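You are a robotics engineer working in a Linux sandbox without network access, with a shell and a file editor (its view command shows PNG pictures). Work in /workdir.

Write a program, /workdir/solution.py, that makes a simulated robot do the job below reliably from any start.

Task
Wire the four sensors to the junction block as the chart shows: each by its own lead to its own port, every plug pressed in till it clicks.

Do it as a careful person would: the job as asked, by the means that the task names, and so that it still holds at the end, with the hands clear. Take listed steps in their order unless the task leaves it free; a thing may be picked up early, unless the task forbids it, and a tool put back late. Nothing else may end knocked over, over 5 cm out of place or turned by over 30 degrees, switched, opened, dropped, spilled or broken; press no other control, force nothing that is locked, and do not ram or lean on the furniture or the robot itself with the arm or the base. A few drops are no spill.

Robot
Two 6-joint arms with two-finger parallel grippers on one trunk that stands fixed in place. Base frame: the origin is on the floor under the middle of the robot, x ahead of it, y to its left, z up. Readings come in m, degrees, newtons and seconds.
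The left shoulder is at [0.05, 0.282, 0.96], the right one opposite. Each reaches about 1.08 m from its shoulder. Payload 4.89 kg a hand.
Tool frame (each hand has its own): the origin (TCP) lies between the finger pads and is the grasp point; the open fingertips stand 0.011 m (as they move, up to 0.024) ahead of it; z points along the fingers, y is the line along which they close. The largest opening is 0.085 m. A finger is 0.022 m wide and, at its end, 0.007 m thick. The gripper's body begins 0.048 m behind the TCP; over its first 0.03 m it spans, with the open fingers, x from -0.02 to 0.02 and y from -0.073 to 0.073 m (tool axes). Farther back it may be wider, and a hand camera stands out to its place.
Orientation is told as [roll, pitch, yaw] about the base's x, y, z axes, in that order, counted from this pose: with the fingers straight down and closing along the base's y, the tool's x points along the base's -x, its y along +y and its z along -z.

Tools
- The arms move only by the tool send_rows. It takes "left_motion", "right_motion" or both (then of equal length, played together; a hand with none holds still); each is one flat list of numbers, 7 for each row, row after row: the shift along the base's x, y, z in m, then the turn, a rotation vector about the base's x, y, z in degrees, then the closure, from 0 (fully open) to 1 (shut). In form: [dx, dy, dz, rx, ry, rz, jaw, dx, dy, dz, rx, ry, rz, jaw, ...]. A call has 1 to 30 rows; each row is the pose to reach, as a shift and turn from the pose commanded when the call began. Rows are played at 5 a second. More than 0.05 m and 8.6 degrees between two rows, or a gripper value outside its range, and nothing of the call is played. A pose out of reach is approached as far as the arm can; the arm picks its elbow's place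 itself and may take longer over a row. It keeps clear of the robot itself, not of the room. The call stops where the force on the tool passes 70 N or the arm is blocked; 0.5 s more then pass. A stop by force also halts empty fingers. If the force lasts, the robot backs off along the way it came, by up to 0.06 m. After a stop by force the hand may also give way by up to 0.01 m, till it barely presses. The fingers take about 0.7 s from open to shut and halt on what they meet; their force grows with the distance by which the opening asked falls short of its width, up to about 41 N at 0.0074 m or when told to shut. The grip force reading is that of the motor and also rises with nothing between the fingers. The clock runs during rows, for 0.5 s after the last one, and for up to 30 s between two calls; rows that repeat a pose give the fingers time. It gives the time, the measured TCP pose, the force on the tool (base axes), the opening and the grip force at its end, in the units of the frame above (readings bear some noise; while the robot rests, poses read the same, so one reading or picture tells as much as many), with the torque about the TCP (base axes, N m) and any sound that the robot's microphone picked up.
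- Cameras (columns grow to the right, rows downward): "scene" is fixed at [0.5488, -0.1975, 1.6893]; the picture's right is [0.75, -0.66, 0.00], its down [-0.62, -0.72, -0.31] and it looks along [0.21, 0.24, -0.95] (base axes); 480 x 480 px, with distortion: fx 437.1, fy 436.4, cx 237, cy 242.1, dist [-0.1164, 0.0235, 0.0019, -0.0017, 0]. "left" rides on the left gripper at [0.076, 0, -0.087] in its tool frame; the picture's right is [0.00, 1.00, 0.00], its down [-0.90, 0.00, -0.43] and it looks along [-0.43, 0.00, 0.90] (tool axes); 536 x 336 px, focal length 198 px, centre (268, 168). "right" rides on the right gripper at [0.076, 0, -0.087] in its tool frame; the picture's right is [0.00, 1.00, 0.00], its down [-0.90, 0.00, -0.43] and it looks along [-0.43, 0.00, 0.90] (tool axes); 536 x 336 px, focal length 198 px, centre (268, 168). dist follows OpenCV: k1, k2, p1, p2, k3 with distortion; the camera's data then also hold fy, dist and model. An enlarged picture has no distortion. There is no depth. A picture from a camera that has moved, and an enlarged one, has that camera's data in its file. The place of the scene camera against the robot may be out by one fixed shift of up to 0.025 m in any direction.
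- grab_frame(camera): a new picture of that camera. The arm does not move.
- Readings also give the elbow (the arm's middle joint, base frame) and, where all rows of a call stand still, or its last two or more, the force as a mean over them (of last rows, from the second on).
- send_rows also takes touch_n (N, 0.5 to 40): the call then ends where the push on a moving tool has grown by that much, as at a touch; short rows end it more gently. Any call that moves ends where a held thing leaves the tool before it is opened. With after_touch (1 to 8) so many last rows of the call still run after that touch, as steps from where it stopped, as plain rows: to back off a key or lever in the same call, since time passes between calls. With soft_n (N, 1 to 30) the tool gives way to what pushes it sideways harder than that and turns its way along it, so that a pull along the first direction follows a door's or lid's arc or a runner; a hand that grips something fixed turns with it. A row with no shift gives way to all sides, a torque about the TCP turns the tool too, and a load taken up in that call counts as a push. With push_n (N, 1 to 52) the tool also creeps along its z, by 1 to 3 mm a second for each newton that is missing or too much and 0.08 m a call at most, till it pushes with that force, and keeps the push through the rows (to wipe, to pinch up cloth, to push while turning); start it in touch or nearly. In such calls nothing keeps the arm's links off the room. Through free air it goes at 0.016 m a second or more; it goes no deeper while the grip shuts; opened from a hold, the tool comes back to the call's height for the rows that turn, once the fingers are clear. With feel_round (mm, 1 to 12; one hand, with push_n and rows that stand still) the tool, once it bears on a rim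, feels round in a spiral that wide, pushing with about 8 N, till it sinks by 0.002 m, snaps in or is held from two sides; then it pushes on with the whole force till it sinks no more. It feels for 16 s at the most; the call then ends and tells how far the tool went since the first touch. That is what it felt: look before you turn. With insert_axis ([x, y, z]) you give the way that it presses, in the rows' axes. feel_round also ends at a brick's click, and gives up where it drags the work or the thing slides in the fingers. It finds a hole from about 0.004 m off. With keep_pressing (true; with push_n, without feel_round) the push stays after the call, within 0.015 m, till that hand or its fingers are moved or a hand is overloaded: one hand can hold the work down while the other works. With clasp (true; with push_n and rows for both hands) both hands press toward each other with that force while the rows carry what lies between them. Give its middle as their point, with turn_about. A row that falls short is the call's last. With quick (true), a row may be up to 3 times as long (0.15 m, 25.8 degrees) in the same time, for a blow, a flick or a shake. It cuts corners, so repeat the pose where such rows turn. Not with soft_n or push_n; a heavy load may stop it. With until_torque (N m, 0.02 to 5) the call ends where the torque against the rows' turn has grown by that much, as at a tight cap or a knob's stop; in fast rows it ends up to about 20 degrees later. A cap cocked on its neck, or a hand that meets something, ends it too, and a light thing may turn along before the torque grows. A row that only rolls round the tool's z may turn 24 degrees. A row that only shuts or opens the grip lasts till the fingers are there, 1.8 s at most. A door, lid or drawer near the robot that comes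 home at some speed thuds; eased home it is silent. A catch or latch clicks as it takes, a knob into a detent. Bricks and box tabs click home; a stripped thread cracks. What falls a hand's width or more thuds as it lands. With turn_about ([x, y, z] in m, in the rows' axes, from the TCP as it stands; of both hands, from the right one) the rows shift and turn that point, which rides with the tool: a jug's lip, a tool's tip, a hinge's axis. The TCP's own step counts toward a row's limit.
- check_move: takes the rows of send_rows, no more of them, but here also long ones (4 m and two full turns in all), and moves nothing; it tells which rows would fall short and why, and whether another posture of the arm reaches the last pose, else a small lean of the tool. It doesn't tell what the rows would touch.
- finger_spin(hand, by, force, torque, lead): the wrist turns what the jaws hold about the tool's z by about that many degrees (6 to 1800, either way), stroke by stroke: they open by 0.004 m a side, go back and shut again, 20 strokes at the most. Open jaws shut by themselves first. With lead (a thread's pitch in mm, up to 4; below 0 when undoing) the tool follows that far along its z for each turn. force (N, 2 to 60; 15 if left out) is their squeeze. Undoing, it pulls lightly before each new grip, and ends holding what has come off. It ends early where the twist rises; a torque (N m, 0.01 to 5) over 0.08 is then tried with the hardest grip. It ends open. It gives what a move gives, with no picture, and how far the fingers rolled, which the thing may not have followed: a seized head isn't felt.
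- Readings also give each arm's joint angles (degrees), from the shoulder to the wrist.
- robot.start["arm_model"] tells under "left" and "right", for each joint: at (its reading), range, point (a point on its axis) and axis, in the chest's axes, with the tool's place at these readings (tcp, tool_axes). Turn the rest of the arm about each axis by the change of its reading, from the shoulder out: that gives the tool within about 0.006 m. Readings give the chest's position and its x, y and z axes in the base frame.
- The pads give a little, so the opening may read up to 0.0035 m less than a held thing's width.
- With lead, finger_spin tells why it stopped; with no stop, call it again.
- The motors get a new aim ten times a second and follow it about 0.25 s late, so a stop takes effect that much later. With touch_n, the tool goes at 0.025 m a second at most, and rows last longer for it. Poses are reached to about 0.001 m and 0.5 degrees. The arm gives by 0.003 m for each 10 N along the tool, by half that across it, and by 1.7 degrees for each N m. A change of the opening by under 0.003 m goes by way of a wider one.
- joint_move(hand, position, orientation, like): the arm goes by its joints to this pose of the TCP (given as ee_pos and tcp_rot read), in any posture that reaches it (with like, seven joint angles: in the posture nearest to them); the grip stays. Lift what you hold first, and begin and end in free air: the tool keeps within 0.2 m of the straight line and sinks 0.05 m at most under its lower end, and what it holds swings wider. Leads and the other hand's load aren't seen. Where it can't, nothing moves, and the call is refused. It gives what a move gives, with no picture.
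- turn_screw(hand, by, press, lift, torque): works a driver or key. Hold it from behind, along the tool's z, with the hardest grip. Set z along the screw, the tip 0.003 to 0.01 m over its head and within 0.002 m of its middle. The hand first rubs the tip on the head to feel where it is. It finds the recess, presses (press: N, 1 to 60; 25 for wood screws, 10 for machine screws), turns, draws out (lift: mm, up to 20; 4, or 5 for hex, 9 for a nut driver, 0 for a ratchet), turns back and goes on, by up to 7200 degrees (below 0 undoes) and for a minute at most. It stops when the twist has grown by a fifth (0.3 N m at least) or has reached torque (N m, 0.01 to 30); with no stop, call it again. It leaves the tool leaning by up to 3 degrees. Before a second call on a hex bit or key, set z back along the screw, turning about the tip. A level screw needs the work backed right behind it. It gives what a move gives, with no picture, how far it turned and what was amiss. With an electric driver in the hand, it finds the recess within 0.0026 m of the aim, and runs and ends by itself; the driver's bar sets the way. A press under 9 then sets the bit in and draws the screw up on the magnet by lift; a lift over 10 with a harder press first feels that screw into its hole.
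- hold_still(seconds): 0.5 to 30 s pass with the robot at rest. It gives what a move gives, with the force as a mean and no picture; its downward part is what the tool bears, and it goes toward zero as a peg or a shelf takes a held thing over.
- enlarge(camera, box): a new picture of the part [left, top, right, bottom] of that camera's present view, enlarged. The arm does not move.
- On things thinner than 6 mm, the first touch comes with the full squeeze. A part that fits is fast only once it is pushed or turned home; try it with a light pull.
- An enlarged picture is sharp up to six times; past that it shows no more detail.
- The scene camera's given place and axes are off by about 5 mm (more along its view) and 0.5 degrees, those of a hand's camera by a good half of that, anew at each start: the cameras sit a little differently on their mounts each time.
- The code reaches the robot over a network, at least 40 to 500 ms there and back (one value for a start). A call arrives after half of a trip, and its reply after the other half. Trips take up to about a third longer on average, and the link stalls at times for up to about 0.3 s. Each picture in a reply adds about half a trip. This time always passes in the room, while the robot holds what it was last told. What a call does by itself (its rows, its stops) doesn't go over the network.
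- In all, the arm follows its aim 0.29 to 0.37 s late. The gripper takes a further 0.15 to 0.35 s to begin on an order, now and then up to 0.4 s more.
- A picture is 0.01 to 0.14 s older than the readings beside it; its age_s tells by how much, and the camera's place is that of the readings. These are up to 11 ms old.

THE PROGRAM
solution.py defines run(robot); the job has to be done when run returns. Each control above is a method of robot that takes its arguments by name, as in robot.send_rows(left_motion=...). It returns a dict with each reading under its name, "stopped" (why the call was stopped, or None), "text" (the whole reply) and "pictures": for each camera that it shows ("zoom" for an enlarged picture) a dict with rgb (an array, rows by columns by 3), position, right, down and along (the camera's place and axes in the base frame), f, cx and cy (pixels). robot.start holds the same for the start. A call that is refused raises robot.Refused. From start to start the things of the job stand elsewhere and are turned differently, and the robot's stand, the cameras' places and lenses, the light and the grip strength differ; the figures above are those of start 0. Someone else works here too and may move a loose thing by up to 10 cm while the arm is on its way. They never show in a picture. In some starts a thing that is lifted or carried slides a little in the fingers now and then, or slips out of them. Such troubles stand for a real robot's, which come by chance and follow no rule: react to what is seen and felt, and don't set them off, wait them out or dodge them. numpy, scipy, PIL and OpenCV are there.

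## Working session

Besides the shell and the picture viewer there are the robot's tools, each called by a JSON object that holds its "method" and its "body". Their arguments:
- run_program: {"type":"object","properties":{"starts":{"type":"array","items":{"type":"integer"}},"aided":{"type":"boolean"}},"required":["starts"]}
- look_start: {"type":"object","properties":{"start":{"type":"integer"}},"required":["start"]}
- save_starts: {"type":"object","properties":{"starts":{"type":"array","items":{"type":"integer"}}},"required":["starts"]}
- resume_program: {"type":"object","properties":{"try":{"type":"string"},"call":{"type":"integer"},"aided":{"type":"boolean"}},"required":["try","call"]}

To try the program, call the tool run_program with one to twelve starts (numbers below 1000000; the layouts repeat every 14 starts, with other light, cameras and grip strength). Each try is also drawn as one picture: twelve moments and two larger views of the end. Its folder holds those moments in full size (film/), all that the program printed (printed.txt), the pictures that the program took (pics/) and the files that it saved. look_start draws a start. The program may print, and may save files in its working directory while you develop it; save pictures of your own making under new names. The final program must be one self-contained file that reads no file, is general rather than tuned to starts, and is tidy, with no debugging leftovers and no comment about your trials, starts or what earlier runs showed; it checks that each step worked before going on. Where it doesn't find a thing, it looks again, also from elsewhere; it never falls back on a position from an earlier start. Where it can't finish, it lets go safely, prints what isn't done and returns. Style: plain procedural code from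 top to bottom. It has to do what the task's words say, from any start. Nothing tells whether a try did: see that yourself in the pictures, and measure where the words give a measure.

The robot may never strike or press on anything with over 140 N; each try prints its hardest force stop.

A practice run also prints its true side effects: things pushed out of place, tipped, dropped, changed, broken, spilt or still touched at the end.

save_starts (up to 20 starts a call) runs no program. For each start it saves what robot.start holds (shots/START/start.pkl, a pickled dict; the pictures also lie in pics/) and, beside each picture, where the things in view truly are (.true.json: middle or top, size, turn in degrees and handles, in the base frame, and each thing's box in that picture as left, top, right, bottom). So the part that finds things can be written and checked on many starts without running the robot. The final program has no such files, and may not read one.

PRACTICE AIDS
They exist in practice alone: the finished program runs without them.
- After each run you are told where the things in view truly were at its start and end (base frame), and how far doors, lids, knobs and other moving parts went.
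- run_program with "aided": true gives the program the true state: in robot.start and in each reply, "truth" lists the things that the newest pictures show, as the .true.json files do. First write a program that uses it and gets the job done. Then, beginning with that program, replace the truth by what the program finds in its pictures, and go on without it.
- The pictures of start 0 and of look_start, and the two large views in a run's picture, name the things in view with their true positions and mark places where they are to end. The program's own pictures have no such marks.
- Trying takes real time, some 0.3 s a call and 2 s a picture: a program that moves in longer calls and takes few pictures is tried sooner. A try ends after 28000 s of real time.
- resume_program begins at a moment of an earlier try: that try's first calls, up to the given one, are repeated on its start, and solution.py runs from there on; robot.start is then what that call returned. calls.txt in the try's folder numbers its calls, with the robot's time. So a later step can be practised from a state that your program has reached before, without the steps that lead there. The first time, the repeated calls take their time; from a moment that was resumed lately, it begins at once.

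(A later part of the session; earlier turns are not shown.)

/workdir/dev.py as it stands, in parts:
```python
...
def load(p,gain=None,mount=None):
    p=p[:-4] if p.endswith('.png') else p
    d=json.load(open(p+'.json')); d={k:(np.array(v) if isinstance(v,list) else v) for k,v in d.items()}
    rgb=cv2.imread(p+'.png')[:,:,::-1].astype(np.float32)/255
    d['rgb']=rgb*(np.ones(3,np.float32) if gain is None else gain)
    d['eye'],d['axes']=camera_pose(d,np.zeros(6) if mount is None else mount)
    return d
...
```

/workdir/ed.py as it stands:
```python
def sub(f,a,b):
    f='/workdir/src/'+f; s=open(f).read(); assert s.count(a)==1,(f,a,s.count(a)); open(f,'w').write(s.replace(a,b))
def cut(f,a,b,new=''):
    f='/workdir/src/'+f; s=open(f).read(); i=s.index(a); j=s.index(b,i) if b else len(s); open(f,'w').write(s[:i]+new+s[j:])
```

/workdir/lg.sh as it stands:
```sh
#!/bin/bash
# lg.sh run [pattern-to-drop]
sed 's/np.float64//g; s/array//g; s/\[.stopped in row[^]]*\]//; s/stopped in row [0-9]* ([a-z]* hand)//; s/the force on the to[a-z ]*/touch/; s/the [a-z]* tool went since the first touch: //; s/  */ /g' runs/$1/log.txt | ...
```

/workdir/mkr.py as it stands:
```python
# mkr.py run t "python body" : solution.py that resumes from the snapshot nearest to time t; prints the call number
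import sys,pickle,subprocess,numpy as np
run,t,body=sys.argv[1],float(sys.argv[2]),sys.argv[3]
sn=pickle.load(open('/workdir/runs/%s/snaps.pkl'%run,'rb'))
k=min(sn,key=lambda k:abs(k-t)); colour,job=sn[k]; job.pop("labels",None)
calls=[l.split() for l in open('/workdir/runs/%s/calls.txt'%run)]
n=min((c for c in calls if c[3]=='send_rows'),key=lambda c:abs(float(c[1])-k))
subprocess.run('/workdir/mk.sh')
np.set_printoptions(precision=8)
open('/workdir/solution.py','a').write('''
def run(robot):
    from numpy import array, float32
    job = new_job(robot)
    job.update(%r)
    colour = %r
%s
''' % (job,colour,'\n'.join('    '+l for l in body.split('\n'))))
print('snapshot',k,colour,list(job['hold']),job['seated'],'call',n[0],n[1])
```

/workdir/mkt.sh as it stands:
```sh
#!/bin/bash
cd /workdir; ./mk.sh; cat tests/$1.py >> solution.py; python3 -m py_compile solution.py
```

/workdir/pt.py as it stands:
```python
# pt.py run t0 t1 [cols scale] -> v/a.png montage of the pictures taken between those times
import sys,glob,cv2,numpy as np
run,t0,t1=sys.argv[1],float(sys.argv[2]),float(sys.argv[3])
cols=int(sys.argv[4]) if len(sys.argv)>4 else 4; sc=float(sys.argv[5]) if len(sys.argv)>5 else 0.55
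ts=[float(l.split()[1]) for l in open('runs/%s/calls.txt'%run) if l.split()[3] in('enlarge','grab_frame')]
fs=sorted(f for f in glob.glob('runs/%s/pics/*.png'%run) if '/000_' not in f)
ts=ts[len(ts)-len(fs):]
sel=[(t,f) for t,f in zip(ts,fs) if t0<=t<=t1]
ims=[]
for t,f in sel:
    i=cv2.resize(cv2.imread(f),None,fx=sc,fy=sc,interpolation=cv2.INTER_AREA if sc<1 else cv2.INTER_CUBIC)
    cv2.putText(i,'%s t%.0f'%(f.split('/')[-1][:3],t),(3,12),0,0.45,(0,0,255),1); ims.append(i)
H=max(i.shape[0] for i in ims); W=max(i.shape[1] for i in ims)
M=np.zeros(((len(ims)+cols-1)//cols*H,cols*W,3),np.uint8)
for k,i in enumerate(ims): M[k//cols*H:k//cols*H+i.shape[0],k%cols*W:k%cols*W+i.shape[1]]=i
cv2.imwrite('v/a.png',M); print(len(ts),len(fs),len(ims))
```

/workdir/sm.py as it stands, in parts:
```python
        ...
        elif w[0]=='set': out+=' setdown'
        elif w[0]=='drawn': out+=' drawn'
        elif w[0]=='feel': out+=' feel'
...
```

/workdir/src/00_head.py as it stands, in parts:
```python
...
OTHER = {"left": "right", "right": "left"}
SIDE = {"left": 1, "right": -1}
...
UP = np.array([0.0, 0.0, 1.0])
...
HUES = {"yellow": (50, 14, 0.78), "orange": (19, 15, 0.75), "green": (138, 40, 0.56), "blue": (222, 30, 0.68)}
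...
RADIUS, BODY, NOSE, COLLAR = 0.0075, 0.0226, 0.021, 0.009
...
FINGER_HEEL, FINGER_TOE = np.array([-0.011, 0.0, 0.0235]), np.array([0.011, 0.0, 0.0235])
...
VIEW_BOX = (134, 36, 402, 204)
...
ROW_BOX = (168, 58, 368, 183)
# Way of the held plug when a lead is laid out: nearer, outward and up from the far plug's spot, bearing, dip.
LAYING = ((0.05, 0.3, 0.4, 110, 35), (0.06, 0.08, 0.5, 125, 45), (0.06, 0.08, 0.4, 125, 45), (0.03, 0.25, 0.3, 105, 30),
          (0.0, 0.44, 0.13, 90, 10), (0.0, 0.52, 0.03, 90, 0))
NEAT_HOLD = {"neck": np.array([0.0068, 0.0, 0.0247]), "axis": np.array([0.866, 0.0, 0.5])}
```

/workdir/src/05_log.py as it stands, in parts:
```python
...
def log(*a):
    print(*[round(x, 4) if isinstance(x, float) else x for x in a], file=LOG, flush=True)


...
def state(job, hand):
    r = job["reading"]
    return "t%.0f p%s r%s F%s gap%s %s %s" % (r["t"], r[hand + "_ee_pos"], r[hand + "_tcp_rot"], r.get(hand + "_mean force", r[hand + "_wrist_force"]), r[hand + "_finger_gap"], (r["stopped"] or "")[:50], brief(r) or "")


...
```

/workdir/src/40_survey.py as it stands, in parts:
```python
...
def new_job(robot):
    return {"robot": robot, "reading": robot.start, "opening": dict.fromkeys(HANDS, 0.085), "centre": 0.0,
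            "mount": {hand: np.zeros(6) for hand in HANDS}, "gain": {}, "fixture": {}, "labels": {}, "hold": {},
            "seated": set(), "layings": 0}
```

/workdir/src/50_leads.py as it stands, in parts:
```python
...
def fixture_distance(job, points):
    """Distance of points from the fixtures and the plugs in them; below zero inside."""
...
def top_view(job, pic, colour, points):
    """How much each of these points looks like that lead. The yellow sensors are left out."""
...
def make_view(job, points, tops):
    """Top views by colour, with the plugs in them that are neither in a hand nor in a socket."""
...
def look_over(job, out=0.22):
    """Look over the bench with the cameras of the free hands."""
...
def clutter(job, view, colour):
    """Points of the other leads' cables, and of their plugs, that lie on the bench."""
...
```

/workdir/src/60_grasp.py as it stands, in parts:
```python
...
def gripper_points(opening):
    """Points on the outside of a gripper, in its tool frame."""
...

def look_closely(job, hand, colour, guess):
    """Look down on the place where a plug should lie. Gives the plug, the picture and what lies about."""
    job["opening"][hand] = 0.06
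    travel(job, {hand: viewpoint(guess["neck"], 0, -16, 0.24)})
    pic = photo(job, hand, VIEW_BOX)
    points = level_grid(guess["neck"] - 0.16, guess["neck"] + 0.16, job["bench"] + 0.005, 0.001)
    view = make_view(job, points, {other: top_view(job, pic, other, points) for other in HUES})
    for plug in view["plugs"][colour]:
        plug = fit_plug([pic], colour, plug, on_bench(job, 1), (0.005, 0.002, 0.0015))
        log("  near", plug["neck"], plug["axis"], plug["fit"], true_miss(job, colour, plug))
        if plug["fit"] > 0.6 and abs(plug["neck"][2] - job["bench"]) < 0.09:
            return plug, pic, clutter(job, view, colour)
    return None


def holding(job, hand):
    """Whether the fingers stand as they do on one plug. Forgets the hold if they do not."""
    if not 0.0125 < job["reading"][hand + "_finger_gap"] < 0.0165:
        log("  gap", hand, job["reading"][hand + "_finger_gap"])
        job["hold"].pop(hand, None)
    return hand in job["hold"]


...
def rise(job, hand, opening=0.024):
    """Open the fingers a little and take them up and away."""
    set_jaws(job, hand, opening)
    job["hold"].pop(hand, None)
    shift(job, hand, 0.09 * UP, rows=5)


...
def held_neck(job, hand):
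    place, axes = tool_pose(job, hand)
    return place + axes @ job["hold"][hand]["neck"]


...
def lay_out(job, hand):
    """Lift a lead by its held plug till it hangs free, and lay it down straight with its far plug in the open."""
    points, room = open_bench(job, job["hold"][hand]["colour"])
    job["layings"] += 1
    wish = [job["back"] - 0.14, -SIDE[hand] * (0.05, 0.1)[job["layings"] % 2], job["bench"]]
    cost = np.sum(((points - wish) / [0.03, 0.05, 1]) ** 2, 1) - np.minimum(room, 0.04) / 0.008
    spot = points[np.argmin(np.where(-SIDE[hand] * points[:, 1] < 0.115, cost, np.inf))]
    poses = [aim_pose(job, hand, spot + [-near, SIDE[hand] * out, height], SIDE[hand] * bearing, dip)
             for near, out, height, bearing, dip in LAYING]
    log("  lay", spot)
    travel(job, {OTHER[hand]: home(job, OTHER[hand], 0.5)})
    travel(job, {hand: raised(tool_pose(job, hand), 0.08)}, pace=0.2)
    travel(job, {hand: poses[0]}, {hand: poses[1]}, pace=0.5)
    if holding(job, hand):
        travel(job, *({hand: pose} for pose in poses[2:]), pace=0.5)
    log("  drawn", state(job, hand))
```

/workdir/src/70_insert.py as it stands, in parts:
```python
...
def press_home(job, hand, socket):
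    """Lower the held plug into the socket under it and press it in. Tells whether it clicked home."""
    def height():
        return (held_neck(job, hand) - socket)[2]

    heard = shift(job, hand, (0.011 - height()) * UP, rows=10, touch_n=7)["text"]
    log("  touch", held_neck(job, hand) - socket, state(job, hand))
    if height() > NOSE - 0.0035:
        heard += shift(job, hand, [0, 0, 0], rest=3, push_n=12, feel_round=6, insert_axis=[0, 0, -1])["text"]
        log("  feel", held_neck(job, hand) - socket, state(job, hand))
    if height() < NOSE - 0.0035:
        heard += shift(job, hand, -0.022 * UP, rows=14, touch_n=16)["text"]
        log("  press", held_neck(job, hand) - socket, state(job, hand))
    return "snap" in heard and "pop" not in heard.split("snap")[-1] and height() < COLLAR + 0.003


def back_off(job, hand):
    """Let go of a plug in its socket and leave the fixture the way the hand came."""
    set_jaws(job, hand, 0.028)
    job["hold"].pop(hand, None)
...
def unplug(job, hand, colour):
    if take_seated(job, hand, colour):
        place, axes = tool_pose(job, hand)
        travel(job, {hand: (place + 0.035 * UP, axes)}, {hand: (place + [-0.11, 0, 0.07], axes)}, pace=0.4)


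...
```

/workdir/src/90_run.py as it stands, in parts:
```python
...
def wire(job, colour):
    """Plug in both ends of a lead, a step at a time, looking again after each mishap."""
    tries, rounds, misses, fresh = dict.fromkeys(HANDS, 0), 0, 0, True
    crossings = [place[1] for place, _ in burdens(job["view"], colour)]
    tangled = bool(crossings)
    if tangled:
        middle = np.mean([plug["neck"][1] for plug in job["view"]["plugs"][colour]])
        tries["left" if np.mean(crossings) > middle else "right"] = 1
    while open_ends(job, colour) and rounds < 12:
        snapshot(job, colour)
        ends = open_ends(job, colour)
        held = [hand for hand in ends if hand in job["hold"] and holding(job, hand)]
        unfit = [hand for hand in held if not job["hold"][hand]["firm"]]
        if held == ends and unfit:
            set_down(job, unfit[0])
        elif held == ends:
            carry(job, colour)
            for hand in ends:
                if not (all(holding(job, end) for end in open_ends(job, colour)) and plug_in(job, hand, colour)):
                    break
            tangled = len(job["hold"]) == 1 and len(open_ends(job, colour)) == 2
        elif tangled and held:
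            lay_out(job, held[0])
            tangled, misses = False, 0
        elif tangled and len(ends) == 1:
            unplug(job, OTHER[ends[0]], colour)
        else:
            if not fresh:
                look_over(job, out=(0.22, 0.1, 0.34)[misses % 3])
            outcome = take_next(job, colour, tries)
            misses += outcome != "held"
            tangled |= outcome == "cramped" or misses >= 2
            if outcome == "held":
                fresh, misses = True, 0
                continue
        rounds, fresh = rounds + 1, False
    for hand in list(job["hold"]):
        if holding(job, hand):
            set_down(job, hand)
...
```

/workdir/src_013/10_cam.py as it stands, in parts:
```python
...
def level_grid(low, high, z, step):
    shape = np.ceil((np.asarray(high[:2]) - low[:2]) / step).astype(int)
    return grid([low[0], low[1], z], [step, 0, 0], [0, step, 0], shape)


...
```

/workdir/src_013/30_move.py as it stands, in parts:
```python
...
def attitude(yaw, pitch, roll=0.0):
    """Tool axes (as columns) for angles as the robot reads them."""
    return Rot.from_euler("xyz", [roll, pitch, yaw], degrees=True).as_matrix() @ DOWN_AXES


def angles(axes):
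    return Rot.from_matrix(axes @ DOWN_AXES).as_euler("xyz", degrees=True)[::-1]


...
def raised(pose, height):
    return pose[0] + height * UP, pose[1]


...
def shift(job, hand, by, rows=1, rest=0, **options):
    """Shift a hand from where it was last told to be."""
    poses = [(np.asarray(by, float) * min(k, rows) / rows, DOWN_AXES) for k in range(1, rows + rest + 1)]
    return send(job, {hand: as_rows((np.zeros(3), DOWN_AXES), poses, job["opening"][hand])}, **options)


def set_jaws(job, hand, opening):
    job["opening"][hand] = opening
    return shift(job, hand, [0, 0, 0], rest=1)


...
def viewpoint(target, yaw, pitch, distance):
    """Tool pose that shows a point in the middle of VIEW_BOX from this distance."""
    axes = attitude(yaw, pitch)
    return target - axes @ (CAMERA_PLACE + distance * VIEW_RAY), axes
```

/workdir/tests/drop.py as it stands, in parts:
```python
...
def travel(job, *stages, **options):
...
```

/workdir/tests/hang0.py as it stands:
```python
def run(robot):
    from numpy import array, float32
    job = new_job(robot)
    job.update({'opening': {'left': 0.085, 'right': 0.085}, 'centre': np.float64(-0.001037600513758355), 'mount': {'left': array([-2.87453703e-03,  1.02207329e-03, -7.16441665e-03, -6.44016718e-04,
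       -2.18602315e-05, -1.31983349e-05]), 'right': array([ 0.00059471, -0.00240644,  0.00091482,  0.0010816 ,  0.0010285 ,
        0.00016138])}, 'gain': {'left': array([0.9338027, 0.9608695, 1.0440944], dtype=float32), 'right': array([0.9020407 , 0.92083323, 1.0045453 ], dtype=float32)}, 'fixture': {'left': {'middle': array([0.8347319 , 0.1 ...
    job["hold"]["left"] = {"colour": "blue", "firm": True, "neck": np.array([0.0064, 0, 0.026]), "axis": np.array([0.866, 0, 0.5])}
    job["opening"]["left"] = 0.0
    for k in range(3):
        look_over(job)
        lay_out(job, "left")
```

{"method": "resume_program", "body": {"try": "023_start14", "call": 99, "aided": true}}

```text
start 14: the program ran to its end; ended at 344 s after 62 calls; force stops 0; side effects: sl green lead b is still touched; picture: runs/025_start14/film.png
truly, at the start (base frame, m): yellow lead middle [0.736, -0.018, 0.744]; yellow plug middle [0.722, 0.242, 0.747], turned 54.0 degrees; yellow plug middle [0.726, -0.277, 0.747], turned 50.0 degrees; blue lead middle [0.625, -0.013, 0.743]; blue plug middle [0.629, 0.247, 0.747], turned 55.0 degrees; blue plug middle [0.622, -0.273, 0.747], turned 35.0 degrees; orange lead middle [0.708, 0.07, 0.745]; orange plug middle [0.745, 0.326, 0.747], turned -1.0 degrees; orange plug middle [0.633, -0.179, 0.748], turned -180.0 degrees; green lead middle [0.681, 0.011, 0.744]; green plug middle [0.693, 0.269, 0.747], turned 172.0 degrees; green plug middle [0.705, -0.248, 0.747], turned 8.0 degrees
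truly, at the end (base frame, m): yellow lead middle [0.737, -0.018, 0.744]; yellow plug middle [0.724, 0.242, 0.748], turned 47.0 degrees; yellow plug middle [0.727, -0.278, 0.748], turned 63.0 degrees; blue lead middle [0.859, 0.056, 0.933]; blue plug middle [0.836, 0.161, 0.803], turned -1.0 degrees; blue plug middle [0.835, -0.057, 0.803], turned 178.0 degrees; orange lead middle [0.723, 0.067, 0.745]; orange plug middle [0.75, 0.326, 0.748], turned -175.0 degrees; orange plug middle [0.683, -0.19, 0.748], turned -11.0 degrees; green lead middle [0.699, -0.213, 0.747]; green plug middle [0.664, 0.035, 0.748], turned -147.0 degrees; green plug middle [0.676, -0.464, 0.773], turned 13.0 degrees
```

```bash
cd /workdir && cat runs/025_start14/log.txt
```

```text
0 5 [[0.574, -0.33, 0.395], [0.669, -0.463, 0.772]] [0.546, -0.326, 0.397]
1 0 [[0.574, -0.181, 0.702], [0.626, -0.242, 1.146]] [0.575, -0.181, 0.702]
1 1 [[0.694, 0.031, 0.807], [0.618, -0.023, 1.245]] [0.614, 0.041, 0.806]
1 2 [[0.63, 0.053, 0.756], [0.615, -0.021, 1.147]] [0.63, 0.054, 0.756]
1 3 [[0.632, 0.065, 0.748], [0.646, -0.195, 1.048]] [0.634, 0.074, 0.748]
1 4 [[0.638, 0.091, 0.748], [0.675, -0.379, 0.877]] [0.638, 0.091, 0.748]
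1 5 [[0.643, 0.052, 0.748], [0.675, -0.461, 0.774]] [0.643, 0.052, 0.748]
2 0 [[0.653, -0.092, 0.752], [0.627, -0.243, 1.147]] [0.653, -0.092, 0.752]
2 1 [[0.659, 0.031, 0.805], [0.619, -0.02, 1.246]] [0.653, 0.041, 0.805]
0.03 [[0.654, 0.035, 0.837], [0.617, -0.024, 1.278]] [0.651, 0.033, 0.837]
0.06 [[0.651, 0.036, 0.866], [0.615, -0.022, 1.307]] [0.651, 0.035, 0.866]
0.09 [[0.651, 0.034, 0.896], [0.616, -0.023, 1.337]] [0.651, 0.034, 0.896]
  travel:  ['right hand out of reach, approached as far as the arm can: row 2 (row 2: joint 3']
0.12 [[0.649, 0.033, 0.919], [0.616, -0.022, 1.36]] [0.652, 0.037, 0.92]
2 2 [[0.668, 0.059, 0.757], [0.618, -0.021, 1.147]] [0.668, 0.059, 0.757]
2 3 [[0.664, 0.036, 0.748], [0.647, -0.194, 1.047]] [0.664, 0.036, 0.748]
2 4 [[0.66, 0.034, 0.748], [0.676, -0.379, 0.878]] [0.66, 0.034, 0.748]
2 5 [[0.664, 0.035, 0.748], [0.676, -0.464, 0.773]] [0.664, 0.035, 0.748]
```

```bash
cd /workdir && ./lg.sh 023_start35 '^ (told|travel: :|both|see|stands|down)' | sed -n '/===== DROP left/,/===== green/p' | grep -v -E "^(yellow|orange|green|edge)" | cut -c1-140 | head -42; python3 sm.py 023 35 | grep "DROP right" | cut -c300-900; awk '$2=="b" && $1>186 && $1<300' runs/023_start35/truth.txt | tr '\n' ';' | cut -c1-900
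```

```text
===== DROP left t186 p[0.8624, 0.2102, 0.8462] r[0.3, -60.2, -0.6] F[-0.1, 0.8, 0.2] gap0.0148 
 gap left 0.0024
 gap left 0.0024
 lay [0.7505 0.1002 0.7458]
 drawn t216 p[0.7519, -0.4028, 0.7957] r[0.1, 29.9, 90.1] F[0.0, 1.3, -0.4] gap0.0147 
 lay [0.7455 0.0502 0.7458]
 drawn t246 p[0.7449, -0.4504, 0.7941] r[-0.1, 30.1, 90.1] F[-0.9, 0.8, -0.6] gap0.0147 
 lay [0.7505 0.1002 0.7458]
 drawn t276 p[0.7502, -0.4041, 0.7977] r[-0.1, 30.0, 89.5] F[0.0, -1.6, -0.5] gap0.0147 
 near [0.6446 0.0563 0.743 ] [-0.8037 0.5936 -0.04 ] 1.0 miss[ 2.4 -0.3 -3.7]
 plan True 0.03 0.0245 [-36.4489 27.7095 -0. ]
 left held
 hold left true-est a,y,n [-0.3 -0.2 0.1] tilt 1 est 180
 touch [ 0.0009 -0.0002 0.0146] t313 p[0.8674, 0.2106, 0.8228] r[-0.4, -59.7, -0.1] F[0.3, -0.9, -2.2] gap0.0148 : touch
 press [ 0.0008 -0.0002 0.0081] t316 p[0.867, 0.2107, 0.816] r[-0.2, -60.6, -0.5] F[-3.8, -3.2, -1.5] gap0.0148 : touch['heard: snap', 'stop
 hold right true-est a,y,n [5.9 0.1 8.8] tilt 18 est 180
 touch [-0.001 -0.0001 0.0222] t331 p[0.8661, -0.0062, 0.8332] r[-0.3, -60.1, -0.3] F[-0.2, 0.1, 1.0] gap0.0147 : touch
 feel [-0.0072 -0.0001 0.0222] t348 p[0.8598, -0.006, 0.8331] r[-0.8, -60.2, -0.1] F[0.26, -0.25, 7.7] gap0.0147 ['[-0.0063, 0.0004, -0.0001
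 spot [ 0.7155 -0.0998 0.7458] 0.0 0.3564 0.0
 set down t365 p[0.7224, -0.0919, 0.7706] r[0.0, 29.9, 61.1] F[0.9, -1.2, 0.9] gap0.0147 
 near [ 0.7004 -0.1147 0.748 ] [-0.2683 -0.963 -0.026 ] 1.0 miss[1. 1. 0.2]
 plan False 0.03 0.0245 [74.4292 -1.4905 0. ]
 right held
 spot [ 0.7505 -0.1348 0.7458] 0.0405 0.3732 0.0
 set down t395 p[0.7492, -0.1401, 0.7703] r[-0.1, -0.2, 68.9] F[0.3, 0.1, -0.4] gap0.0147 
 near [ 0.7516 -0.1572 0.7467] [-0.1586 -0.987 -0.0278] 1.0 miss[ 1.6 0.7 -0.1]
 plan True 0.03 0.0207 [80.8719 28.4048 0. ]
 right held
 hold right true-est a,y,n [ 1.8 -0.3 -1. ] tilt 1 est 180
 touch [0.0005 0. 0.0204] t435 p[0.8683, -0.0063, 0.8299] r[0.3, -60.4, -0.4] F[1.0, 0.1, 0.9] gap0.0149 : touch
 feel [ 0.0014 -0.0059 0.0199] t453 p[0.869, -0.0118, 0.8292] r[1.1, -60.9, -2.8] F[-0.45, 0.05, 7.67] gap0.0149 ['[0.0009, -0.0058, -0.0007
 spot [ 0.7605 -0.1198 0.7458] 0.0443 0.3557 0.0
 set down t470 p[0.7651, -0.1114, 0.7701] r[0.0, 30.1, 69.1] F[-0.4, 0.1, -1.1] gap0.0149 
===== green
el press? setdown STOP[stopped in row 5 (right hand): the force on the tool passed its limit at 71 N (the] POP/THUD R-held SLID[2.0, -0.1, -0.2] t1 feel press
218.1 b 0.606 -0.256 0.452 14;218.1 b 0.752 -0.421 0.786 108;221.2 b 0.605 -0.255 0.452 15;221.2 b 0.752 -0.422 0.785 108;248.5 b 0.606 -0.302 0.441 15;248.5 b 0.745 -0.469 0.784 108;251.2 b 0.606 -0.302 0.441 15;251.2 b 0.745 -0.469 0.784 108;278.8 b 0.647 0.053 0.748 90;278.8 b 0.75 -0.423 0.787 108;282.8 b 0.647 0.053 0.747 90;282.8 b 0.75 -0.423 0.787 108;286.6 b 0.647 0.053 0.747 90;286.6 b 0.75 -0.423 0.787 108;
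```

```bash
cd /workdir && cat > fe.py <<'EOF'
import sys,glob,re,numpy as np
rows=[]
for d in sorted(g for r in sys.argv[1:] for g in glob.glob('runs/%s_start*'%r)):
    cur=None
    for l in open(d+'/log.txt'):
        w=l.split()
        if not w: continue
        v=lambda: np.array(re.search(r'\[(.*?)\]',l).group(1).split(),float)
        if w[0]=='=====' and w[1]!='DROP': col=w[1]
        if w[0]=='see': see=(float(w[1]),float(w[2]))
        if w[0]=='hold' and 'true-est' in l:
            m=re.search(r'tilt (\S+)',l); cur=dict(run=d[5:],col=col,hand=w[1],err=v(),tilt=m.group(1),see=see,feel=None,press=None,snap=False); rows.append(cur)
        elif cur and w[0] in('touch','feel','press'):
            cur[w[0]]=np.round(v()*1000,1); cur['snap']|='snap' in l; cur['t']=re.search(r' t(\d+) ',l).group(1)
n=len(rows); f=[r for r in rows if r['feel'] is not None]
print(n,'feel',len(f),'fail',sum(not r['snap'] for r in rows if 'touch' in r))
for h in('left','right'):
    e=np.array([r['err']-[r['see'][0]*0,0,0] for r in rows if r['hand']==h]); print(h,np.median(e,0),np.median(abs(e-np.median(e,0)),0), sum(r['hand']==h for r in f))
for r in rows:
    if 'touch' in r and not r['snap']: print(r['run'],r['t'],r['col'][0],r['hand'][0],r['err'],'tilt',r['tilt'],'see',r['see'],'T',r['touch'],'F',r['feel'],'P',r['press'])
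EOF
python3 fe.py 021 022 023
```

```text
271 feel 84 fail 13
left [0.3 0.  0.1] [0.5 0.3 0.4] 32
right [ 0.5  0.1 -0.2] [1.  0.2 0.4] 52
021_start15 111 o l [ 1.  -0.2  0.3] tilt 9 see (0.7, 0.55) T [-0.6  0.5 20.5] F [ 3.3  1.  12.4] P [ 3.8  0.7 11.4]
022_start42 203 g l [ 1.2 -0.5 -1.7] tilt 1 see (0.7, 0.75) T [ 1.2 -0.4 20.2] F [-3.6  1.1 10.4] P [-3.5  0.9  7.9]
022_start47 171 o r [-0.1  0.3  1.2] tilt 7 see (-1.0, 0.75) T [-0.6  0.7 20.9] F [-5.2 -0.4 12.7] P [-4.6 -0.3 11.2]
022_start47 399 g l [-0.9  0.   2.8] tilt 11 see (-0.2, 0.55) T [-0.8  0.6 21.8] F [ 5.8  1.  20.6] P None
022_start48 404 g l [-0.4  0.1  0.1] tilt 7 see (-0.6, 0.65) T [-0.3 -0.3 20.8] F [ 3.  -0.1 14.3] P [ 2.8  0.  12.9]
022_start69 454 o l [ 0.7 -0.4 -1.5] tilt 2 see (0.3, 1.0) T [ 0.7  0.1 19.8] F [-6.5 -0.3 13.3] P [-6.5 -0.6 12.8]
022_start78 260 g r [ 1.1  0.6 -0.9] tilt 5 see (1.6, 0.9) T [ 0.2 -0.  19.9] F [-5.7 -0.2 12.9] P [-5.7 -0.1 11.9]
023_start27 303 g r [-2.5  0.6 -6. ] tilt 12 see (-1.9, 0.55) T [ 0.6  0.1 18.7] F [ 7.6 -2.   6.8] P [ 7.7 -1.8  6.7]
023_start35 348 b r [5.9 0.1 8.8] tilt 18 see (2.9, 0.4) T [-1.  -0.1 22.2] F [-7.2 -0.1 22.2] P None
023_start35 453 b r [ 1.8 -0.3 -1. ] tilt 1 see (1.4, 0.75) T [ 0.5  0.  20.4] F [ 1.4 -5.9 19.9] P None
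023_start35 911 b r [ 1.2 -0.6 -6.2] tilt 8 see (-0.2, 0.55) T [-1.5  2.  20.9] F [-3.6 -0.4 14.6] P [-3.5 -0.5 13.4]
023_start35 1060 b r [-1.1  0.7  1.9] tilt 1 see (-2.4, 0.35) T [ 0.7 -1.9 18.2] F [ 0.7 -1.5 15.5] P [ 0.6 -1.9 15. ]
023_start37 546 o r [ 1.8  0.  -1.9] tilt 5 see (0.9, 0.6) T [ 2.   0.1 20.6] F [ 1.  -1.7 12.8] P [ 1.2 -1.8 11.4]
```

```bash
cd /workdir && grep -n -B7 -A4 "passed its limit" runs/023_start35/log.txt | sed 's/np.float64//g; s/  */ /g' | cut -c1-260; python3 pt.py 023_start35 925 975 3 0.7
```

```text
206- hold right true-est a,y,n [ 1.2 -0.6 -6.2] tilt 8 est 180
207- touch [-0.0015 0.002 0.0209] t904 p[0.8668, -0.0043, 0.8288] r[0.5, -60.5, -0.8] F[0.4, -0.9, 1.8] gap0.015 stopped in row 8 (right hand): the force on the to ['stopped in row 8 (right hand): the force on the tool changed by as much as was a']
208- feel [-0.0036 -0.0004 0.0146] t909 p[0.8645, -0.0065, 0.8223] r[-0.2, -61.2, -0.2] F[-0.54, -0.14, 6.33] gap0.015 stopped in row 4 (right hand): it sank and bears a ['the right tool went since the first touch: [-0.0025, -0.0023, -0.0064]', 'stopped in row
209- press [-0.0035 -0.0005 0.0134] t911 p[0.8645, -0.0067, 0.8209] r[0.4, -61.6, -0.9] F[-0.8, 0.5, 1.2] gap0.015 stopped in row 9 (right hand): the force on the to ['stopped in row 9 (right hand): the force on the tool changed by as much as was a']
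210- spot [ 0.7255 -0.1048 0.7458] 0.0882 0.3561 0.0
211- travel: stopped in row 7 (right hand): the force on the tool changed by as much as was asked; the ['stopped in row 7 (right hand): the force on the tool changed by as much as was a']
212- set down t928 p[0.7326, -0.0944, 0.7889] r[0.1, 29.5, 62.8] F[7.8, 7.8, 2.3] gap0.015 
213: travel: stopped in row 5 (right hand): the force on the tool passed its limit at 71 N (the reading ['heard: pop', 'stops so far: 1, the hardest at 71 N', 'stopped in row 5 (right hand): the force on the tool passed its limit at 71 N (t']
214- near [ 0.6756 -0.115 0.7452] [-0.9492 0.314 -0.0212] 1.0 miss[ 2.3 1.1 -2.6]
215- plan True 0.03 0.0245 [-18.3071 28.7846 0. ]
216- both [ 0.6746 -0.1149 0.7471] [-0.9509 0.3089 -0.0192] 1.0 miss[ 1.3 1.3 -0.8]
217- travel: stopped in row 14 (right hand): the force on the tool changed by as much as was asked; the ['stops so far: 1, the hardest at 71 N', 'stopped in row 14 (right hand): the force on the tool changed by as much as was ']
120 120 5
```

View /workdir/v/a.png

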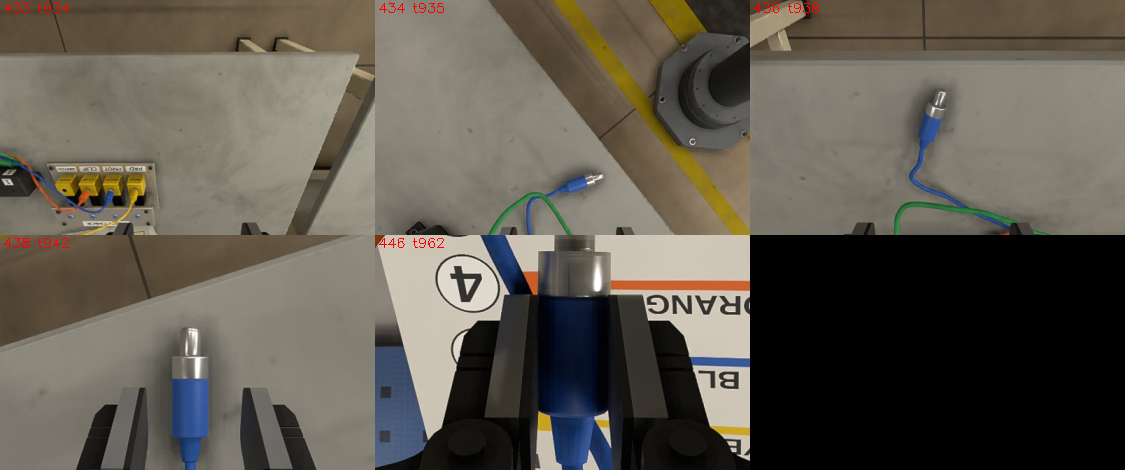

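```bash
cd /workdir && python3 - <<'EOF'
from ed import *
sub('60_grasp.py','''    """Whether the fingers stand as they do on one plug. Forgets the hold if they do not."""
    if not 0.0125 < job["reading"][hand + "_finger_gap"] < 0.0165:
        log("  gap", hand, job["reading"][hand + "_finger_gap"])
        job["hold"].pop(hand, None)
''','''    """Whether the fingers stand as they do on one plug. If not, they let go of whatever they have caught."""
    gap = job["reading"][hand + "_finger_gap"]
    if hand in job["hold"] and not 0.0125 < gap < 0.0165:
        log("  gap", hand, gap)
        del job["hold"][hand]
        set_jaws(job, hand, max(gap + 0.008, 0.02))
''')
cut('60_grasp.py','    job["layings"] += 1','    poses = [aim_pose','''    ahead, across = SPOTS[job["layings"] % len(SPOTS)]
    job["layings"] += 1
    wish = [job["back"] - ahead, -SIDE[hand] * across, job["bench"]]
    cost = np.sum(((points - wish) / [0.018, 0.05, 1]) ** 2, 1) - np.minimum(room, 0.04) / 0.008
    spot = points[np.argmin(np.where(-SIDE[hand] * points[:, 1] < across + 0.03, cost, np.inf))]
''')
sub('60_grasp.py','''    if holding(job, hand):
        travel(job, *({hand: pose} for pose in poses[2:]), pace=0.5)
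''','''    job["reading"] = job["robot"].hold_still(seconds=5)
    if holding(job, hand):
        travel(job, *({hand: pose} for pose in poses[2:]), pace=0.5)
''')
cut('00_head.py','# Way of the held plug','NEAT_HOLD','''# Spots for the far plug of a lead that is laid out: ahead of the fixtures and beyond the robot's middle.
SPOTS = ((0.135, 0.08), (0.1, 0.0), (0.15, 0.03))
# Way of the held plug meanwhile: nearer, outward and up from that spot, bearing, dip.
LAYING = ((0.03, 0.3, 0.4, 110, 35), (0.04, 0.07, 0.495, 125, 45), (0.04, 0.07, 0.4, 125, 45),
          (0.02, 0.25, 0.3, 105, 30), (0.0, 0.44, 0.13, 90, 10), (0.0, 0.52, 0.03, 90, 0))
''')
sub('90_run.py','rounds < 12','rounds < 24')
sub('90_run.py','''    tangled = bool(crossings)
''','''    tangled, job["layings"] = bool(crossings), 0
''')
sub('40_survey.py','''"hold": {},
            "seated": set(), "layings": 0}''','''"hold": {},
            "seated": set()}''')
sub('70_insert.py','''    if height() < NOSE - 0.0035:
        heard += shift(job, hand, -0.022 * UP, rows=14, touch_n=16)["text"]
        log("  press", held_neck(job, hand) - socket, state(job, hand))
''','''    if height() < NOSE - 0.0035:
        heard += shift(job, hand, -0.022 * UP, rows=14, touch_n=16)["text"]
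        log("  press", held_neck(job, hand) - socket, state(job, hand))
    if height() < NOSE - 0.005 and "snap" not in heard:
        heard += shift(job, hand, (socket - held_neck(job, hand)) * [0.8, 0.8, 0], rows=5, rest=1)["text"]
        log("  centre", held_neck(job, hand) - socket, state(job, hand))
        heard += shift(job, hand, -0.022 * UP, rows=14, touch_n=20)["text"]
        log("  press", held_neck(job, hand) - socket, state(job, hand))
''')
EOF
python3 mkr.py 023_start14 239 '
hand = "right"
def far():
    note_truth(job, job["robot"].grab_frame(camera="scene"))
    return sorted([t["centre"] for t in job["truth"] if t["name"] == "green plug"], key=lambda c: c[2])
for rep, spot in enumerate(([0.5, 0.0552, 0.7456], [0.70, 0.08, 0.7456])):
    spot = np.array(spot)
    poses = [aim_pose(job, hand, spot + [-near + (0.17 if rep == 0 and k > 3 else 0), SIDE[hand] * out, height], SIDE[hand] * bearing, dip) for k, (near, out, height, bearing, dip) in enumerate(LAYING)]
    travel(job, {hand: raised(tool_pose(job, hand), 0.08)}, pace=0.2)
    travel(job, {hand: poses[0]}, {hand: poses[1]}, pace=0.5)
    if rep:
        for k in range(4):
            r = job["robot"].hold_still(seconds=0.5 + k)
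            log(r["t"], [far()[0] for _ in range(4)])
    travel(job, *({hand: pose} for pose in poses[2:]), pace=0.5)
    log(far())
'
```

```text
snapshot 238.9 green ['right'] {('blue', 'left'), ('blue', 'right')} call 99 238.9
```

{"method": "resume_program", "body": {"try": "023_start14", "call": 99, "aided": true}}

```text
start 14: the program ran to its end; ended at 301 s after 32 calls; force stops 0; side effects: sl green lead b is still touched; picture: runs/026_start14/film.png
truly, at the start (base frame, m): yellow lead middle [0.736, -0.018, 0.744]; yellow plug middle [0.722, 0.242, 0.747], turned 54.0 degrees; yellow plug middle [0.726, -0.277, 0.747], turned 50.0 degrees; blue lead middle [0.625, -0.013, 0.743]; blue plug middle [0.629, 0.247, 0.747], turned 55.0 degrees; blue plug middle [0.622, -0.273, 0.747], turned 35.0 degrees; orange lead middle [0.708, 0.07, 0.745]; orange plug middle [0.745, 0.326, 0.747], turned -1.0 degrees; orange plug middle [0.633, -0.179, 0.748], turned -180.0 degrees; green lead middle [0.681, 0.011, 0.744]; green plug middle [0.693, 0.269, 0.747], turned 172.0 degrees; green plug middle [0.705, -0.248, 0.747], turned 8.0 degrees
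truly, at the end (base frame, m): yellow lead middle [0.737, -0.018, 0.744]; yellow plug middle [0.724, 0.242, 0.748], turned 5.0 degrees; yellow plug middle [0.727, -0.278, 0.748], turned 173.0 degrees; blue lead middle [0.859, 0.056, 0.933]; blue plug middle [0.836, 0.161, 0.803], turned -1.0 degrees; blue plug middle [0.835, -0.057, 0.803], turned 178.0 degrees; orange lead middle [0.723, 0.067, 0.745]; orange plug middle [0.751, 0.326, 0.748], turned -175.0 degrees; orange plug middle [0.683, -0.19, 0.748], turned -12.0 degrees; green lead middle [0.717, -0.183, 0.746]; green plug middle [0.715, 0.074, 0.748], turned -157.0 degrees; green plug middle [0.699, -0.435, 0.776], turned 6.0 degrees
```

```bash
cd /workdir && cat runs/026_start14/log.txt
```

```text
[[0.586, -0.333, 0.4], [0.669, -0.461, 0.773]]
269.4 [[0.743, 0.07, 0.803], [0.652, 0.07, 0.801], [0.743, 0.069, 0.803], [0.655, 0.071, 0.801]]
274.5 [[0.728, 0.078, 0.802], [0.671, 0.061, 0.8], [0.722, 0.079, 0.801], [0.677, 0.06, 0.8]]
280.6 [[0.681, 0.061, 0.8], [0.717, 0.076, 0.801], [0.682, 0.062, 0.8], [0.713, 0.077, 0.801]]
287.8 [[0.698, 0.069, 0.8], [0.698, 0.069, 0.8], [0.698, 0.069, 0.8], [0.698, 0.069, 0.8]]
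[[0.715, 0.074, 0.748], [0.699, -0.435, 0.776]]
```

```bash
cd /workdir && python3 - <<'EOF'
from ed import *
sub('60_grasp.py','hold_still(seconds=5)','hold_still(seconds=15)')
open('/workdir/src/60_grasp.py','a').write('''

def plan_pinch(job, view, colour):
    """The hand and the upright pose with most room to pinch a lead's cable, or None."""
    cable = view["points"][view["tops"][colour] > 0.5]
    about = np.concatenate(clutter(job, view, colour))
    best = 0.0, None
    for point in cable[::25]:
        piece = cable[np.linalg.norm(cable - point, axis=1) < 0.02]
        middle = piece.mean(0)
        _, spreads, directions = np.linalg.svd(piece - middle, full_matrices=False)
        if len(piece) < 100 or spreads[1] > 0.2 * spreads[0] or not job["view"]["edge"] + 0.02 < middle[0] < job["back"]:
            continue
        hand = "left" if middle[1] > job["centre"] else "right"
        axes = attitude((np.degrees(np.arctan2(*directions[0, 1::-1])) + 90) % 180 - 90, 0)
        place = np.array([*middle[:2], job["bench"] + FINGER_TOE[2]])
        spare = min(np.min(np.linalg.norm(about - middle, axis=1), initial=0.05) - 0.018,
                    fixture_distance(job, place + gripper_points(0.016) @ axes.T).min())
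        if min(spare, 0.01) + 0.01 * (middle[0] - job["back"] + 0.05) > best[0]:
            best = min(spare, 0.01) + 0.01 * (middle[0] - job["back"] + 0.05), (hand, (place, axes))
    return best[1]


def draw_out(job, colour):
    """Pinch the cable of a lead whose plugs cannot be taken, and draw it toward the middle of the bench."""
    plan = plan_pinch(job, look_over(job), colour)
    if plan is None:
        return False
    hand, pose = plan
    plan = plan_pinch(job, look_down(job, hand, pose[0] - FINGER_TOE[2] * UP)[1], colour)
    log("  pinch", hand, plan and plan[1][0])
    if plan is None:
        return False
    pose = plan[1]
    job["opening"][hand] = 0.016
    if travel(job, {hand: raised(pose, 0.1)}, {hand: raised(pose, 0.025)}):
        travel(job, {hand: raised(pose, -0.002)}, pace=0.05, touch_n=3)
        shift(job, hand, 0.001 * UP)
        gap = set_jaws(job, hand, 0.0)[hand + "_finger_gap"]
        log("  pinched", state(job, hand))
        if 0.001 < gap < 0.009:
            travel(job, {hand: raised(pose, 0.02)}, {hand: ([job["back"] - 0.16, *pose[0][1:]] + 0.01 * UP, pose[1])},
                   pace=0.15, touch_n=8)
    rise(job, hand, 0.016)
    return True
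''')
sub('60_grasp.py','''def look_closely(job, hand, colour, guess):
    """Look down on the place where a plug should lie. Gives the plug, the picture and what lies about."""
    job["opening"][hand] = 0.06
    travel(job, {hand: viewpoint(guess["neck"], 0, -16, 0.24)})
    pic = photo(job, hand, VIEW_BOX)
    points = level_grid(guess["neck"] - 0.16, guess["neck"] + 0.16, job["bench"] + 0.005, 0.001)
    view = make_view(job, points, {other: top_view(job, pic, other, points) for other in HUES})
''','''def look_down(job, hand, place):
    """A near picture of a place on the bench, and the top views made from it."""
    job["opening"][hand] = 0.06
    travel(job, {hand: viewpoint(place, 0, -16, 0.24)})
    pic = photo(job, hand, VIEW_BOX)
    points = level_grid(place - 0.16, place + 0.16, job["bench"] + 0.005, 0.001)
    return pic, make_view(job, points, {colour: top_view(job, pic, colour, points) for colour in HUES})


def look_closely(job, hand, colour, guess):
    """Look where a plug should lie. Gives the plug, the picture and what lies about."""
    pic, view = look_down(job, hand, guess["neck"])
''')
sub('90_run.py','''            unplug(job, OTHER[ends[0]], colour)
''','''            unplug(job, OTHER[ends[0]], colour)
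        elif misses >= 3 and not held:
            if not draw_out(job, colour):
                break
            misses = 0
''')
EOF
cat > tests/cramp.py <<'EOF'
_wire, _grasp = wire, grasp
_n = {"left": 3}


def grasp(job, hand, colour, guess):
    if _n["left"] > 0 and _n.get("on"):
        _n["left"] -= 1
        return "cramped"
    return _grasp(job, hand, colour, guess)


def wire(job, colour):
    _n.update(left=3, on=True)
    _wire(job, colour)
    _n.update(on=False)
EOF
./mkt.sh cramp; sed -i "s/        elif w\[0\]=='drawn': out+=' drawn'/        elif w[0]=='drawn': out+=' drawn'\n        elif w[0]=='pinched': out+=' pinched'+re.search(r'gap(\\\\S+)',l).group(1)\n        elif w[0]=='pinch' and 'None' in l: out+=' NOPINCH'\n        elif w[0]=='centre': out+=' centre'/" sm.py; grep -n pinch sm.py
cat > t13.py <<'EOF'
exec(open('dev.py').read())
d='runs/021_start27'
j=pickle.load(open(d+'/job.pkl','rb'))
fs=sorted(glob.glob(d+'/pics/*zoom.png'))
pics=iter([load(fs[11],j['gain']['left'],j['mount']['left']),load(fs[12],j['gain']['right'],j['mount']['right'])])
photo=lambda *a: next(pics); travel=lambda *a,**k: True
v=look_over(j)
for c in HUES:
    t=time.time(); r=plan_pinch(j,v,c); print(c,r and (r[0],r[1][0],angles(r[1][1])),time.time()-t)
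EOF
python3 t13.py
```

```text
15:        elif w[0]=='pinched': out+=' pinched'+re.search(r'gap(\S+)',l).group(1)
16:        elif w[0]=='pinch' and 'None' in l: out+=' NOPINCH'
yellow ('left', array([0.785 , 0.2329, 0.7638]), array([-67.5417,   0.    ,   0.    ])) 0.2070004940032959
orange ('left', array([0.814 , 0.2666, 0.7638]), array([89.9455,  0.    ,  0.    ])) 0.17554640769958496
green ('right', array([ 0.8316, -0.2767,  0.7638]), array([-77.3701,   0.    ,   0.    ])) 0.1049048900604248
blue ('left', array([0.6912, 0.1407, 0.7638]), array([88.5453,  0.    ,  0.    ])) 0.18675923347473145
```

{"method": "run_program", "body": {"starts": [27,14,22,37,35], "aided": true}}

```text
start 27: the program ran to its end; ended at 726 s after 322 calls; force stops 0; side effects: none; picture: runs/027_start27/film.png
truly, at the start (base frame, m): yellow lead middle [0.799, 0.033, 0.745]; yellow plug middle [0.76, 0.284, 0.747], turned 25.0 degrees; yellow plug middle [0.773, -0.225, 0.747], turned 175.0 degrees; blue lead middle [0.683, 0.108, 0.743]; blue plug middle [0.678, 0.368, 0.747], turned 56.0 degrees; blue plug middle [0.688, -0.152, 0.747], turned 37.0 degrees; orange lead middle [0.819, 0.06, 0.743]; orange plug middle [0.815, 0.32, 0.747], turned 43.0 degrees; orange plug middle [0.832, -0.199, 0.747], turned 54.0 degrees; green lead middle [0.79, -0.049, 0.743]; green plug middle [0.741, 0.206, 0.747], turned 54.0 degrees; green plug middle [0.835, -0.304, 0.747], turned 57.0 degrees
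truly, at the end (base frame, m): yellow lead middle [0.931, 0.073, 0.862]; yellow plug middle [0.885, 0.263, 0.803], turned 15.0 degrees; yellow plug middle [0.885, -0.111, 0.803], turned 172.0 degrees; blue lead middle [0.966, 0.105, 0.881]; blue plug middle [0.885, 0.211, 0.803], turned -4.0 degrees; blue plug middle [0.885, -0.007, 0.803], turned 177.0 degrees; orange lead middle [0.944, -0.002, 0.878]; orange plug middle [0.885, 0.159, 0.803], turned -2.0 degrees; orange plug middle [0.885, -0.164, 0.803], turned -178.0 degrees; green lead middle [0.97, 0.018, 0.868]; green plug middle [0.885, 0.107, 0.803], turned 1.0 degrees; green plug middle [0.885, -0.059, 0.803], turned -179.0 degrees

start 14: the program ran to its end; ended at 840 s after 328 calls; force stops 0; side effects: none; picture: runs/027_start14/film.png
truly, at the start (base frame, m): yellow lead middle [0.736, -0.018, 0.744]; yellow plug middle [0.722, 0.242, 0.747], turned 54.0 degrees; yellow plug middle [0.726, -0.277, 0.747], turned 50.0 degrees; blue lead middle [0.625, -0.013, 0.743]; blue plug middle [0.629, 0.247, 0.747], turned 55.0 degrees; blue plug middle [0.622, -0.273, 0.747], turned 35.0 degrees; orange lead middle [0.708, 0.07, 0.745]; orange plug middle [0.745, 0.326, 0.747], turned -1.0 degrees; orange plug middle [0.633, -0.179, 0.748], turned -180.0 degrees; green lead middle [0.681, 0.011, 0.744]; green plug middle [0.693, 0.269, 0.747], turned 172.0 degrees; green plug middle [0.705, -0.248, 0.747], turned 8.0 degrees
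truly, at the end (base frame, m): yellow lead middle [0.867, 0.03, 0.878]; yellow plug middle [0.835, 0.212, 0.803], turned 163.0 degrees; yellow plug middle [0.835, -0.161, 0.803], turned 15.0 degrees; blue lead middle [0.921, 0.056, 0.86]; blue plug middle [0.835, 0.161, 0.803], turned 5.0 degrees; blue plug middle [0.835, -0.057, 0.803], turned 174.0 degrees; orange lead middle [0.889, -0.056, 0.88]; orange plug middle [0.835, 0.109, 0.803], turned -162.0 degrees; orange plug middle [0.835, -0.213, 0.803], turned -5.0 degrees; green lead middle [0.92, -0.037, 0.865]; green plug middle [0.835, 0.057, 0.803], turned 0.0 degrees; green plug middle [0.835, -0.109, 0.803], turned 177.0 degrees

start 22: the program ran to its end; ended at 732 s after 323 calls; force stops 0; side effects: none; picture: runs/027_start22/film.png
truly, at the start (base frame, m): yellow lead middle [0.756, 0.001, 0.743]; yellow plug middle [0.732, 0.26, 0.747], turned 58.0 degrees; yellow plug middle [0.787, -0.258, 0.747], turned 83.0 degrees; blue lead middle [0.679, -0.106, 0.743]; blue plug middle [0.675, 0.154, 0.747], turned 56.0 degrees; blue plug middle [0.684, -0.366, 0.747], turned 37.0 degrees; orange lead middle [0.806, -0.137, 0.743]; orange plug middle [0.785, 0.118, 0.748], turned -126.0 degrees; orange plug middle [0.797, -0.397, 0.747], turned 46.0 degrees; green lead middle [0.802, -0.029, 0.745]; green plug middle [0.831, 0.228, 0.747], turned 38.0 degrees; green plug middle [0.743, -0.276, 0.748], turned -114.0 degrees
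truly, at the end (base frame, m): yellow lead middle [0.925, -0.076, 0.88]; yellow plug middle [0.885, 0.113, 0.803], turned -3.0 degrees; yellow plug middle [0.886, -0.261, 0.803], turned -179.0 degrees; blue lead middle [0.969, -0.044, 0.862]; blue plug middle [0.885, 0.061, 0.803], turned 7.0 degrees; blue plug middle [0.885, -0.157, 0.803], turned -175.0 degrees; orange lead middle [0.946, -0.151, 0.862]; orange plug middle [0.885, 0.009, 0.803], turned -137.0 degrees; orange plug middle [0.885, -0.313, 0.803], turned -55.0 degrees; green lead middle [0.968, -0.131, 0.881]; green plug middle [0.885, -0.043, 0.803], turned 3.0 degrees; green plug middle [0.885, -0.209, 0.803], turned -176.0 degrees

start 37: the program ran to its end; ended at 800 s after 324 calls; force stops 0; side effects: none; picture: runs/027_start37/film.png
truly, at the start (base frame, m): yellow lead middle [0.753, -0.242, 0.744]; yellow plug middle [0.724, 0.016, 0.747], turned 46.0 degrees; yellow plug middle [0.808, -0.496, 0.747], turned 68.0 degrees; blue lead middle [0.621, -0.207, 0.743]; blue plug middle [0.614, 0.053, 0.747], turned 57.0 degrees; blue plug middle [0.629, -0.466, 0.747], turned 38.0 degrees; orange lead middle [0.764, -0.125, 0.743]; orange plug middle [0.767, 0.135, 0.747], turned 44.0 degrees; orange plug middle [0.751, -0.385, 0.747], turned 51.0 degrees; green lead middle [0.683, -0.112, 0.743]; green plug middle [0.673, 0.148, 0.747], turned 51.0 degrees; green plug middle [0.693, -0.371, 0.747], turned 49.0 degrees
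truly, at the end (base frame, m): yellow lead middle [0.884, -0.128, 0.86]; yellow plug middle [0.836, 0.063, 0.803], turned -1.0 degrees; yellow plug middle [0.835, -0.311, 0.803], turned 178.0 degrees; blue lead middle [0.919, -0.095, 0.876]; blue plug middle [0.836, 0.011, 0.803], turned 0.0 degrees; blue plug middle [0.835, -0.207, 0.803], turned -180.0 degrees; orange lead middle [0.891, -0.198, 0.884]; orange plug middle [0.835, -0.041, 0.803], turned 2.0 degrees; orange plug middle [0.835, -0.363, 0.803], turned 177.0 degrees; green lead middle [0.922, -0.179, 0.864]; green plug middle [0.835, -0.093, 0.803], turned 2.0 degrees; green plug middle [0.836, -0.259, 0.803], turned -177.0 degrees

start 35: the program ran to its end; ended at 864 s after 346 calls; force stops 0; side effects: none; picture: runs/027_start35/film.png
truly, at the start (base frame, m): yellow lead middle [0.742, 0.121, 0.744]; yellow plug middle [0.725, 0.38, 0.747], turned -178.0 degrees; yellow plug middle [0.748, -0.137, 0.747], turned -2.0 degrees; blue lead middle [0.704, -0.05, 0.746]; blue plug middle [0.677, 0.208, 0.747], turned -2.0 degrees; blue plug middle [0.742, -0.307, 0.747], turned -174.0 degrees; orange lead middle [0.821, 0.164, 0.743]; orange plug middle [0.837, 0.423, 0.747], turned 39.0 degrees; orange plug middle [0.809, -0.096, 0.747], turned 46.0 degrees; green lead middle [0.708, 0.01, 0.743]; green plug middle [0.758, 0.262, 0.747], turned 36.0 degrees; green plug middle [0.722, -0.245, 0.747], turned 69.0 degrees
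truly, at the end (base frame, m): yellow lead middle [0.938, 0.074, 0.861]; yellow plug middle [0.886, 0.263, 0.803], turned -9.0 degrees; yellow plug middle [0.886, -0.111, 0.803], turned -166.0 degrees; blue lead middle [0.945, 0.121, 0.885]; blue plug middle [0.885, 0.21, 0.803], turned -158.0 degrees; blue plug middle [0.885, -0.007, 0.803], turned 31.0 degrees; orange lead middle [0.942, -0.002, 0.882]; orange plug middle [0.885, 0.158, 0.803], turned 1.0 degrees; orange plug middle [0.885, -0.163, 0.803], turned -177.0 degrees; green lead middle [0.968, 0.015, 0.879]; green plug middle [0.885, 0.107, 0.803], turned 10.0 degrees; green plug middle [0.886, -0.059, 0.803], turned -180.0 degrees
```

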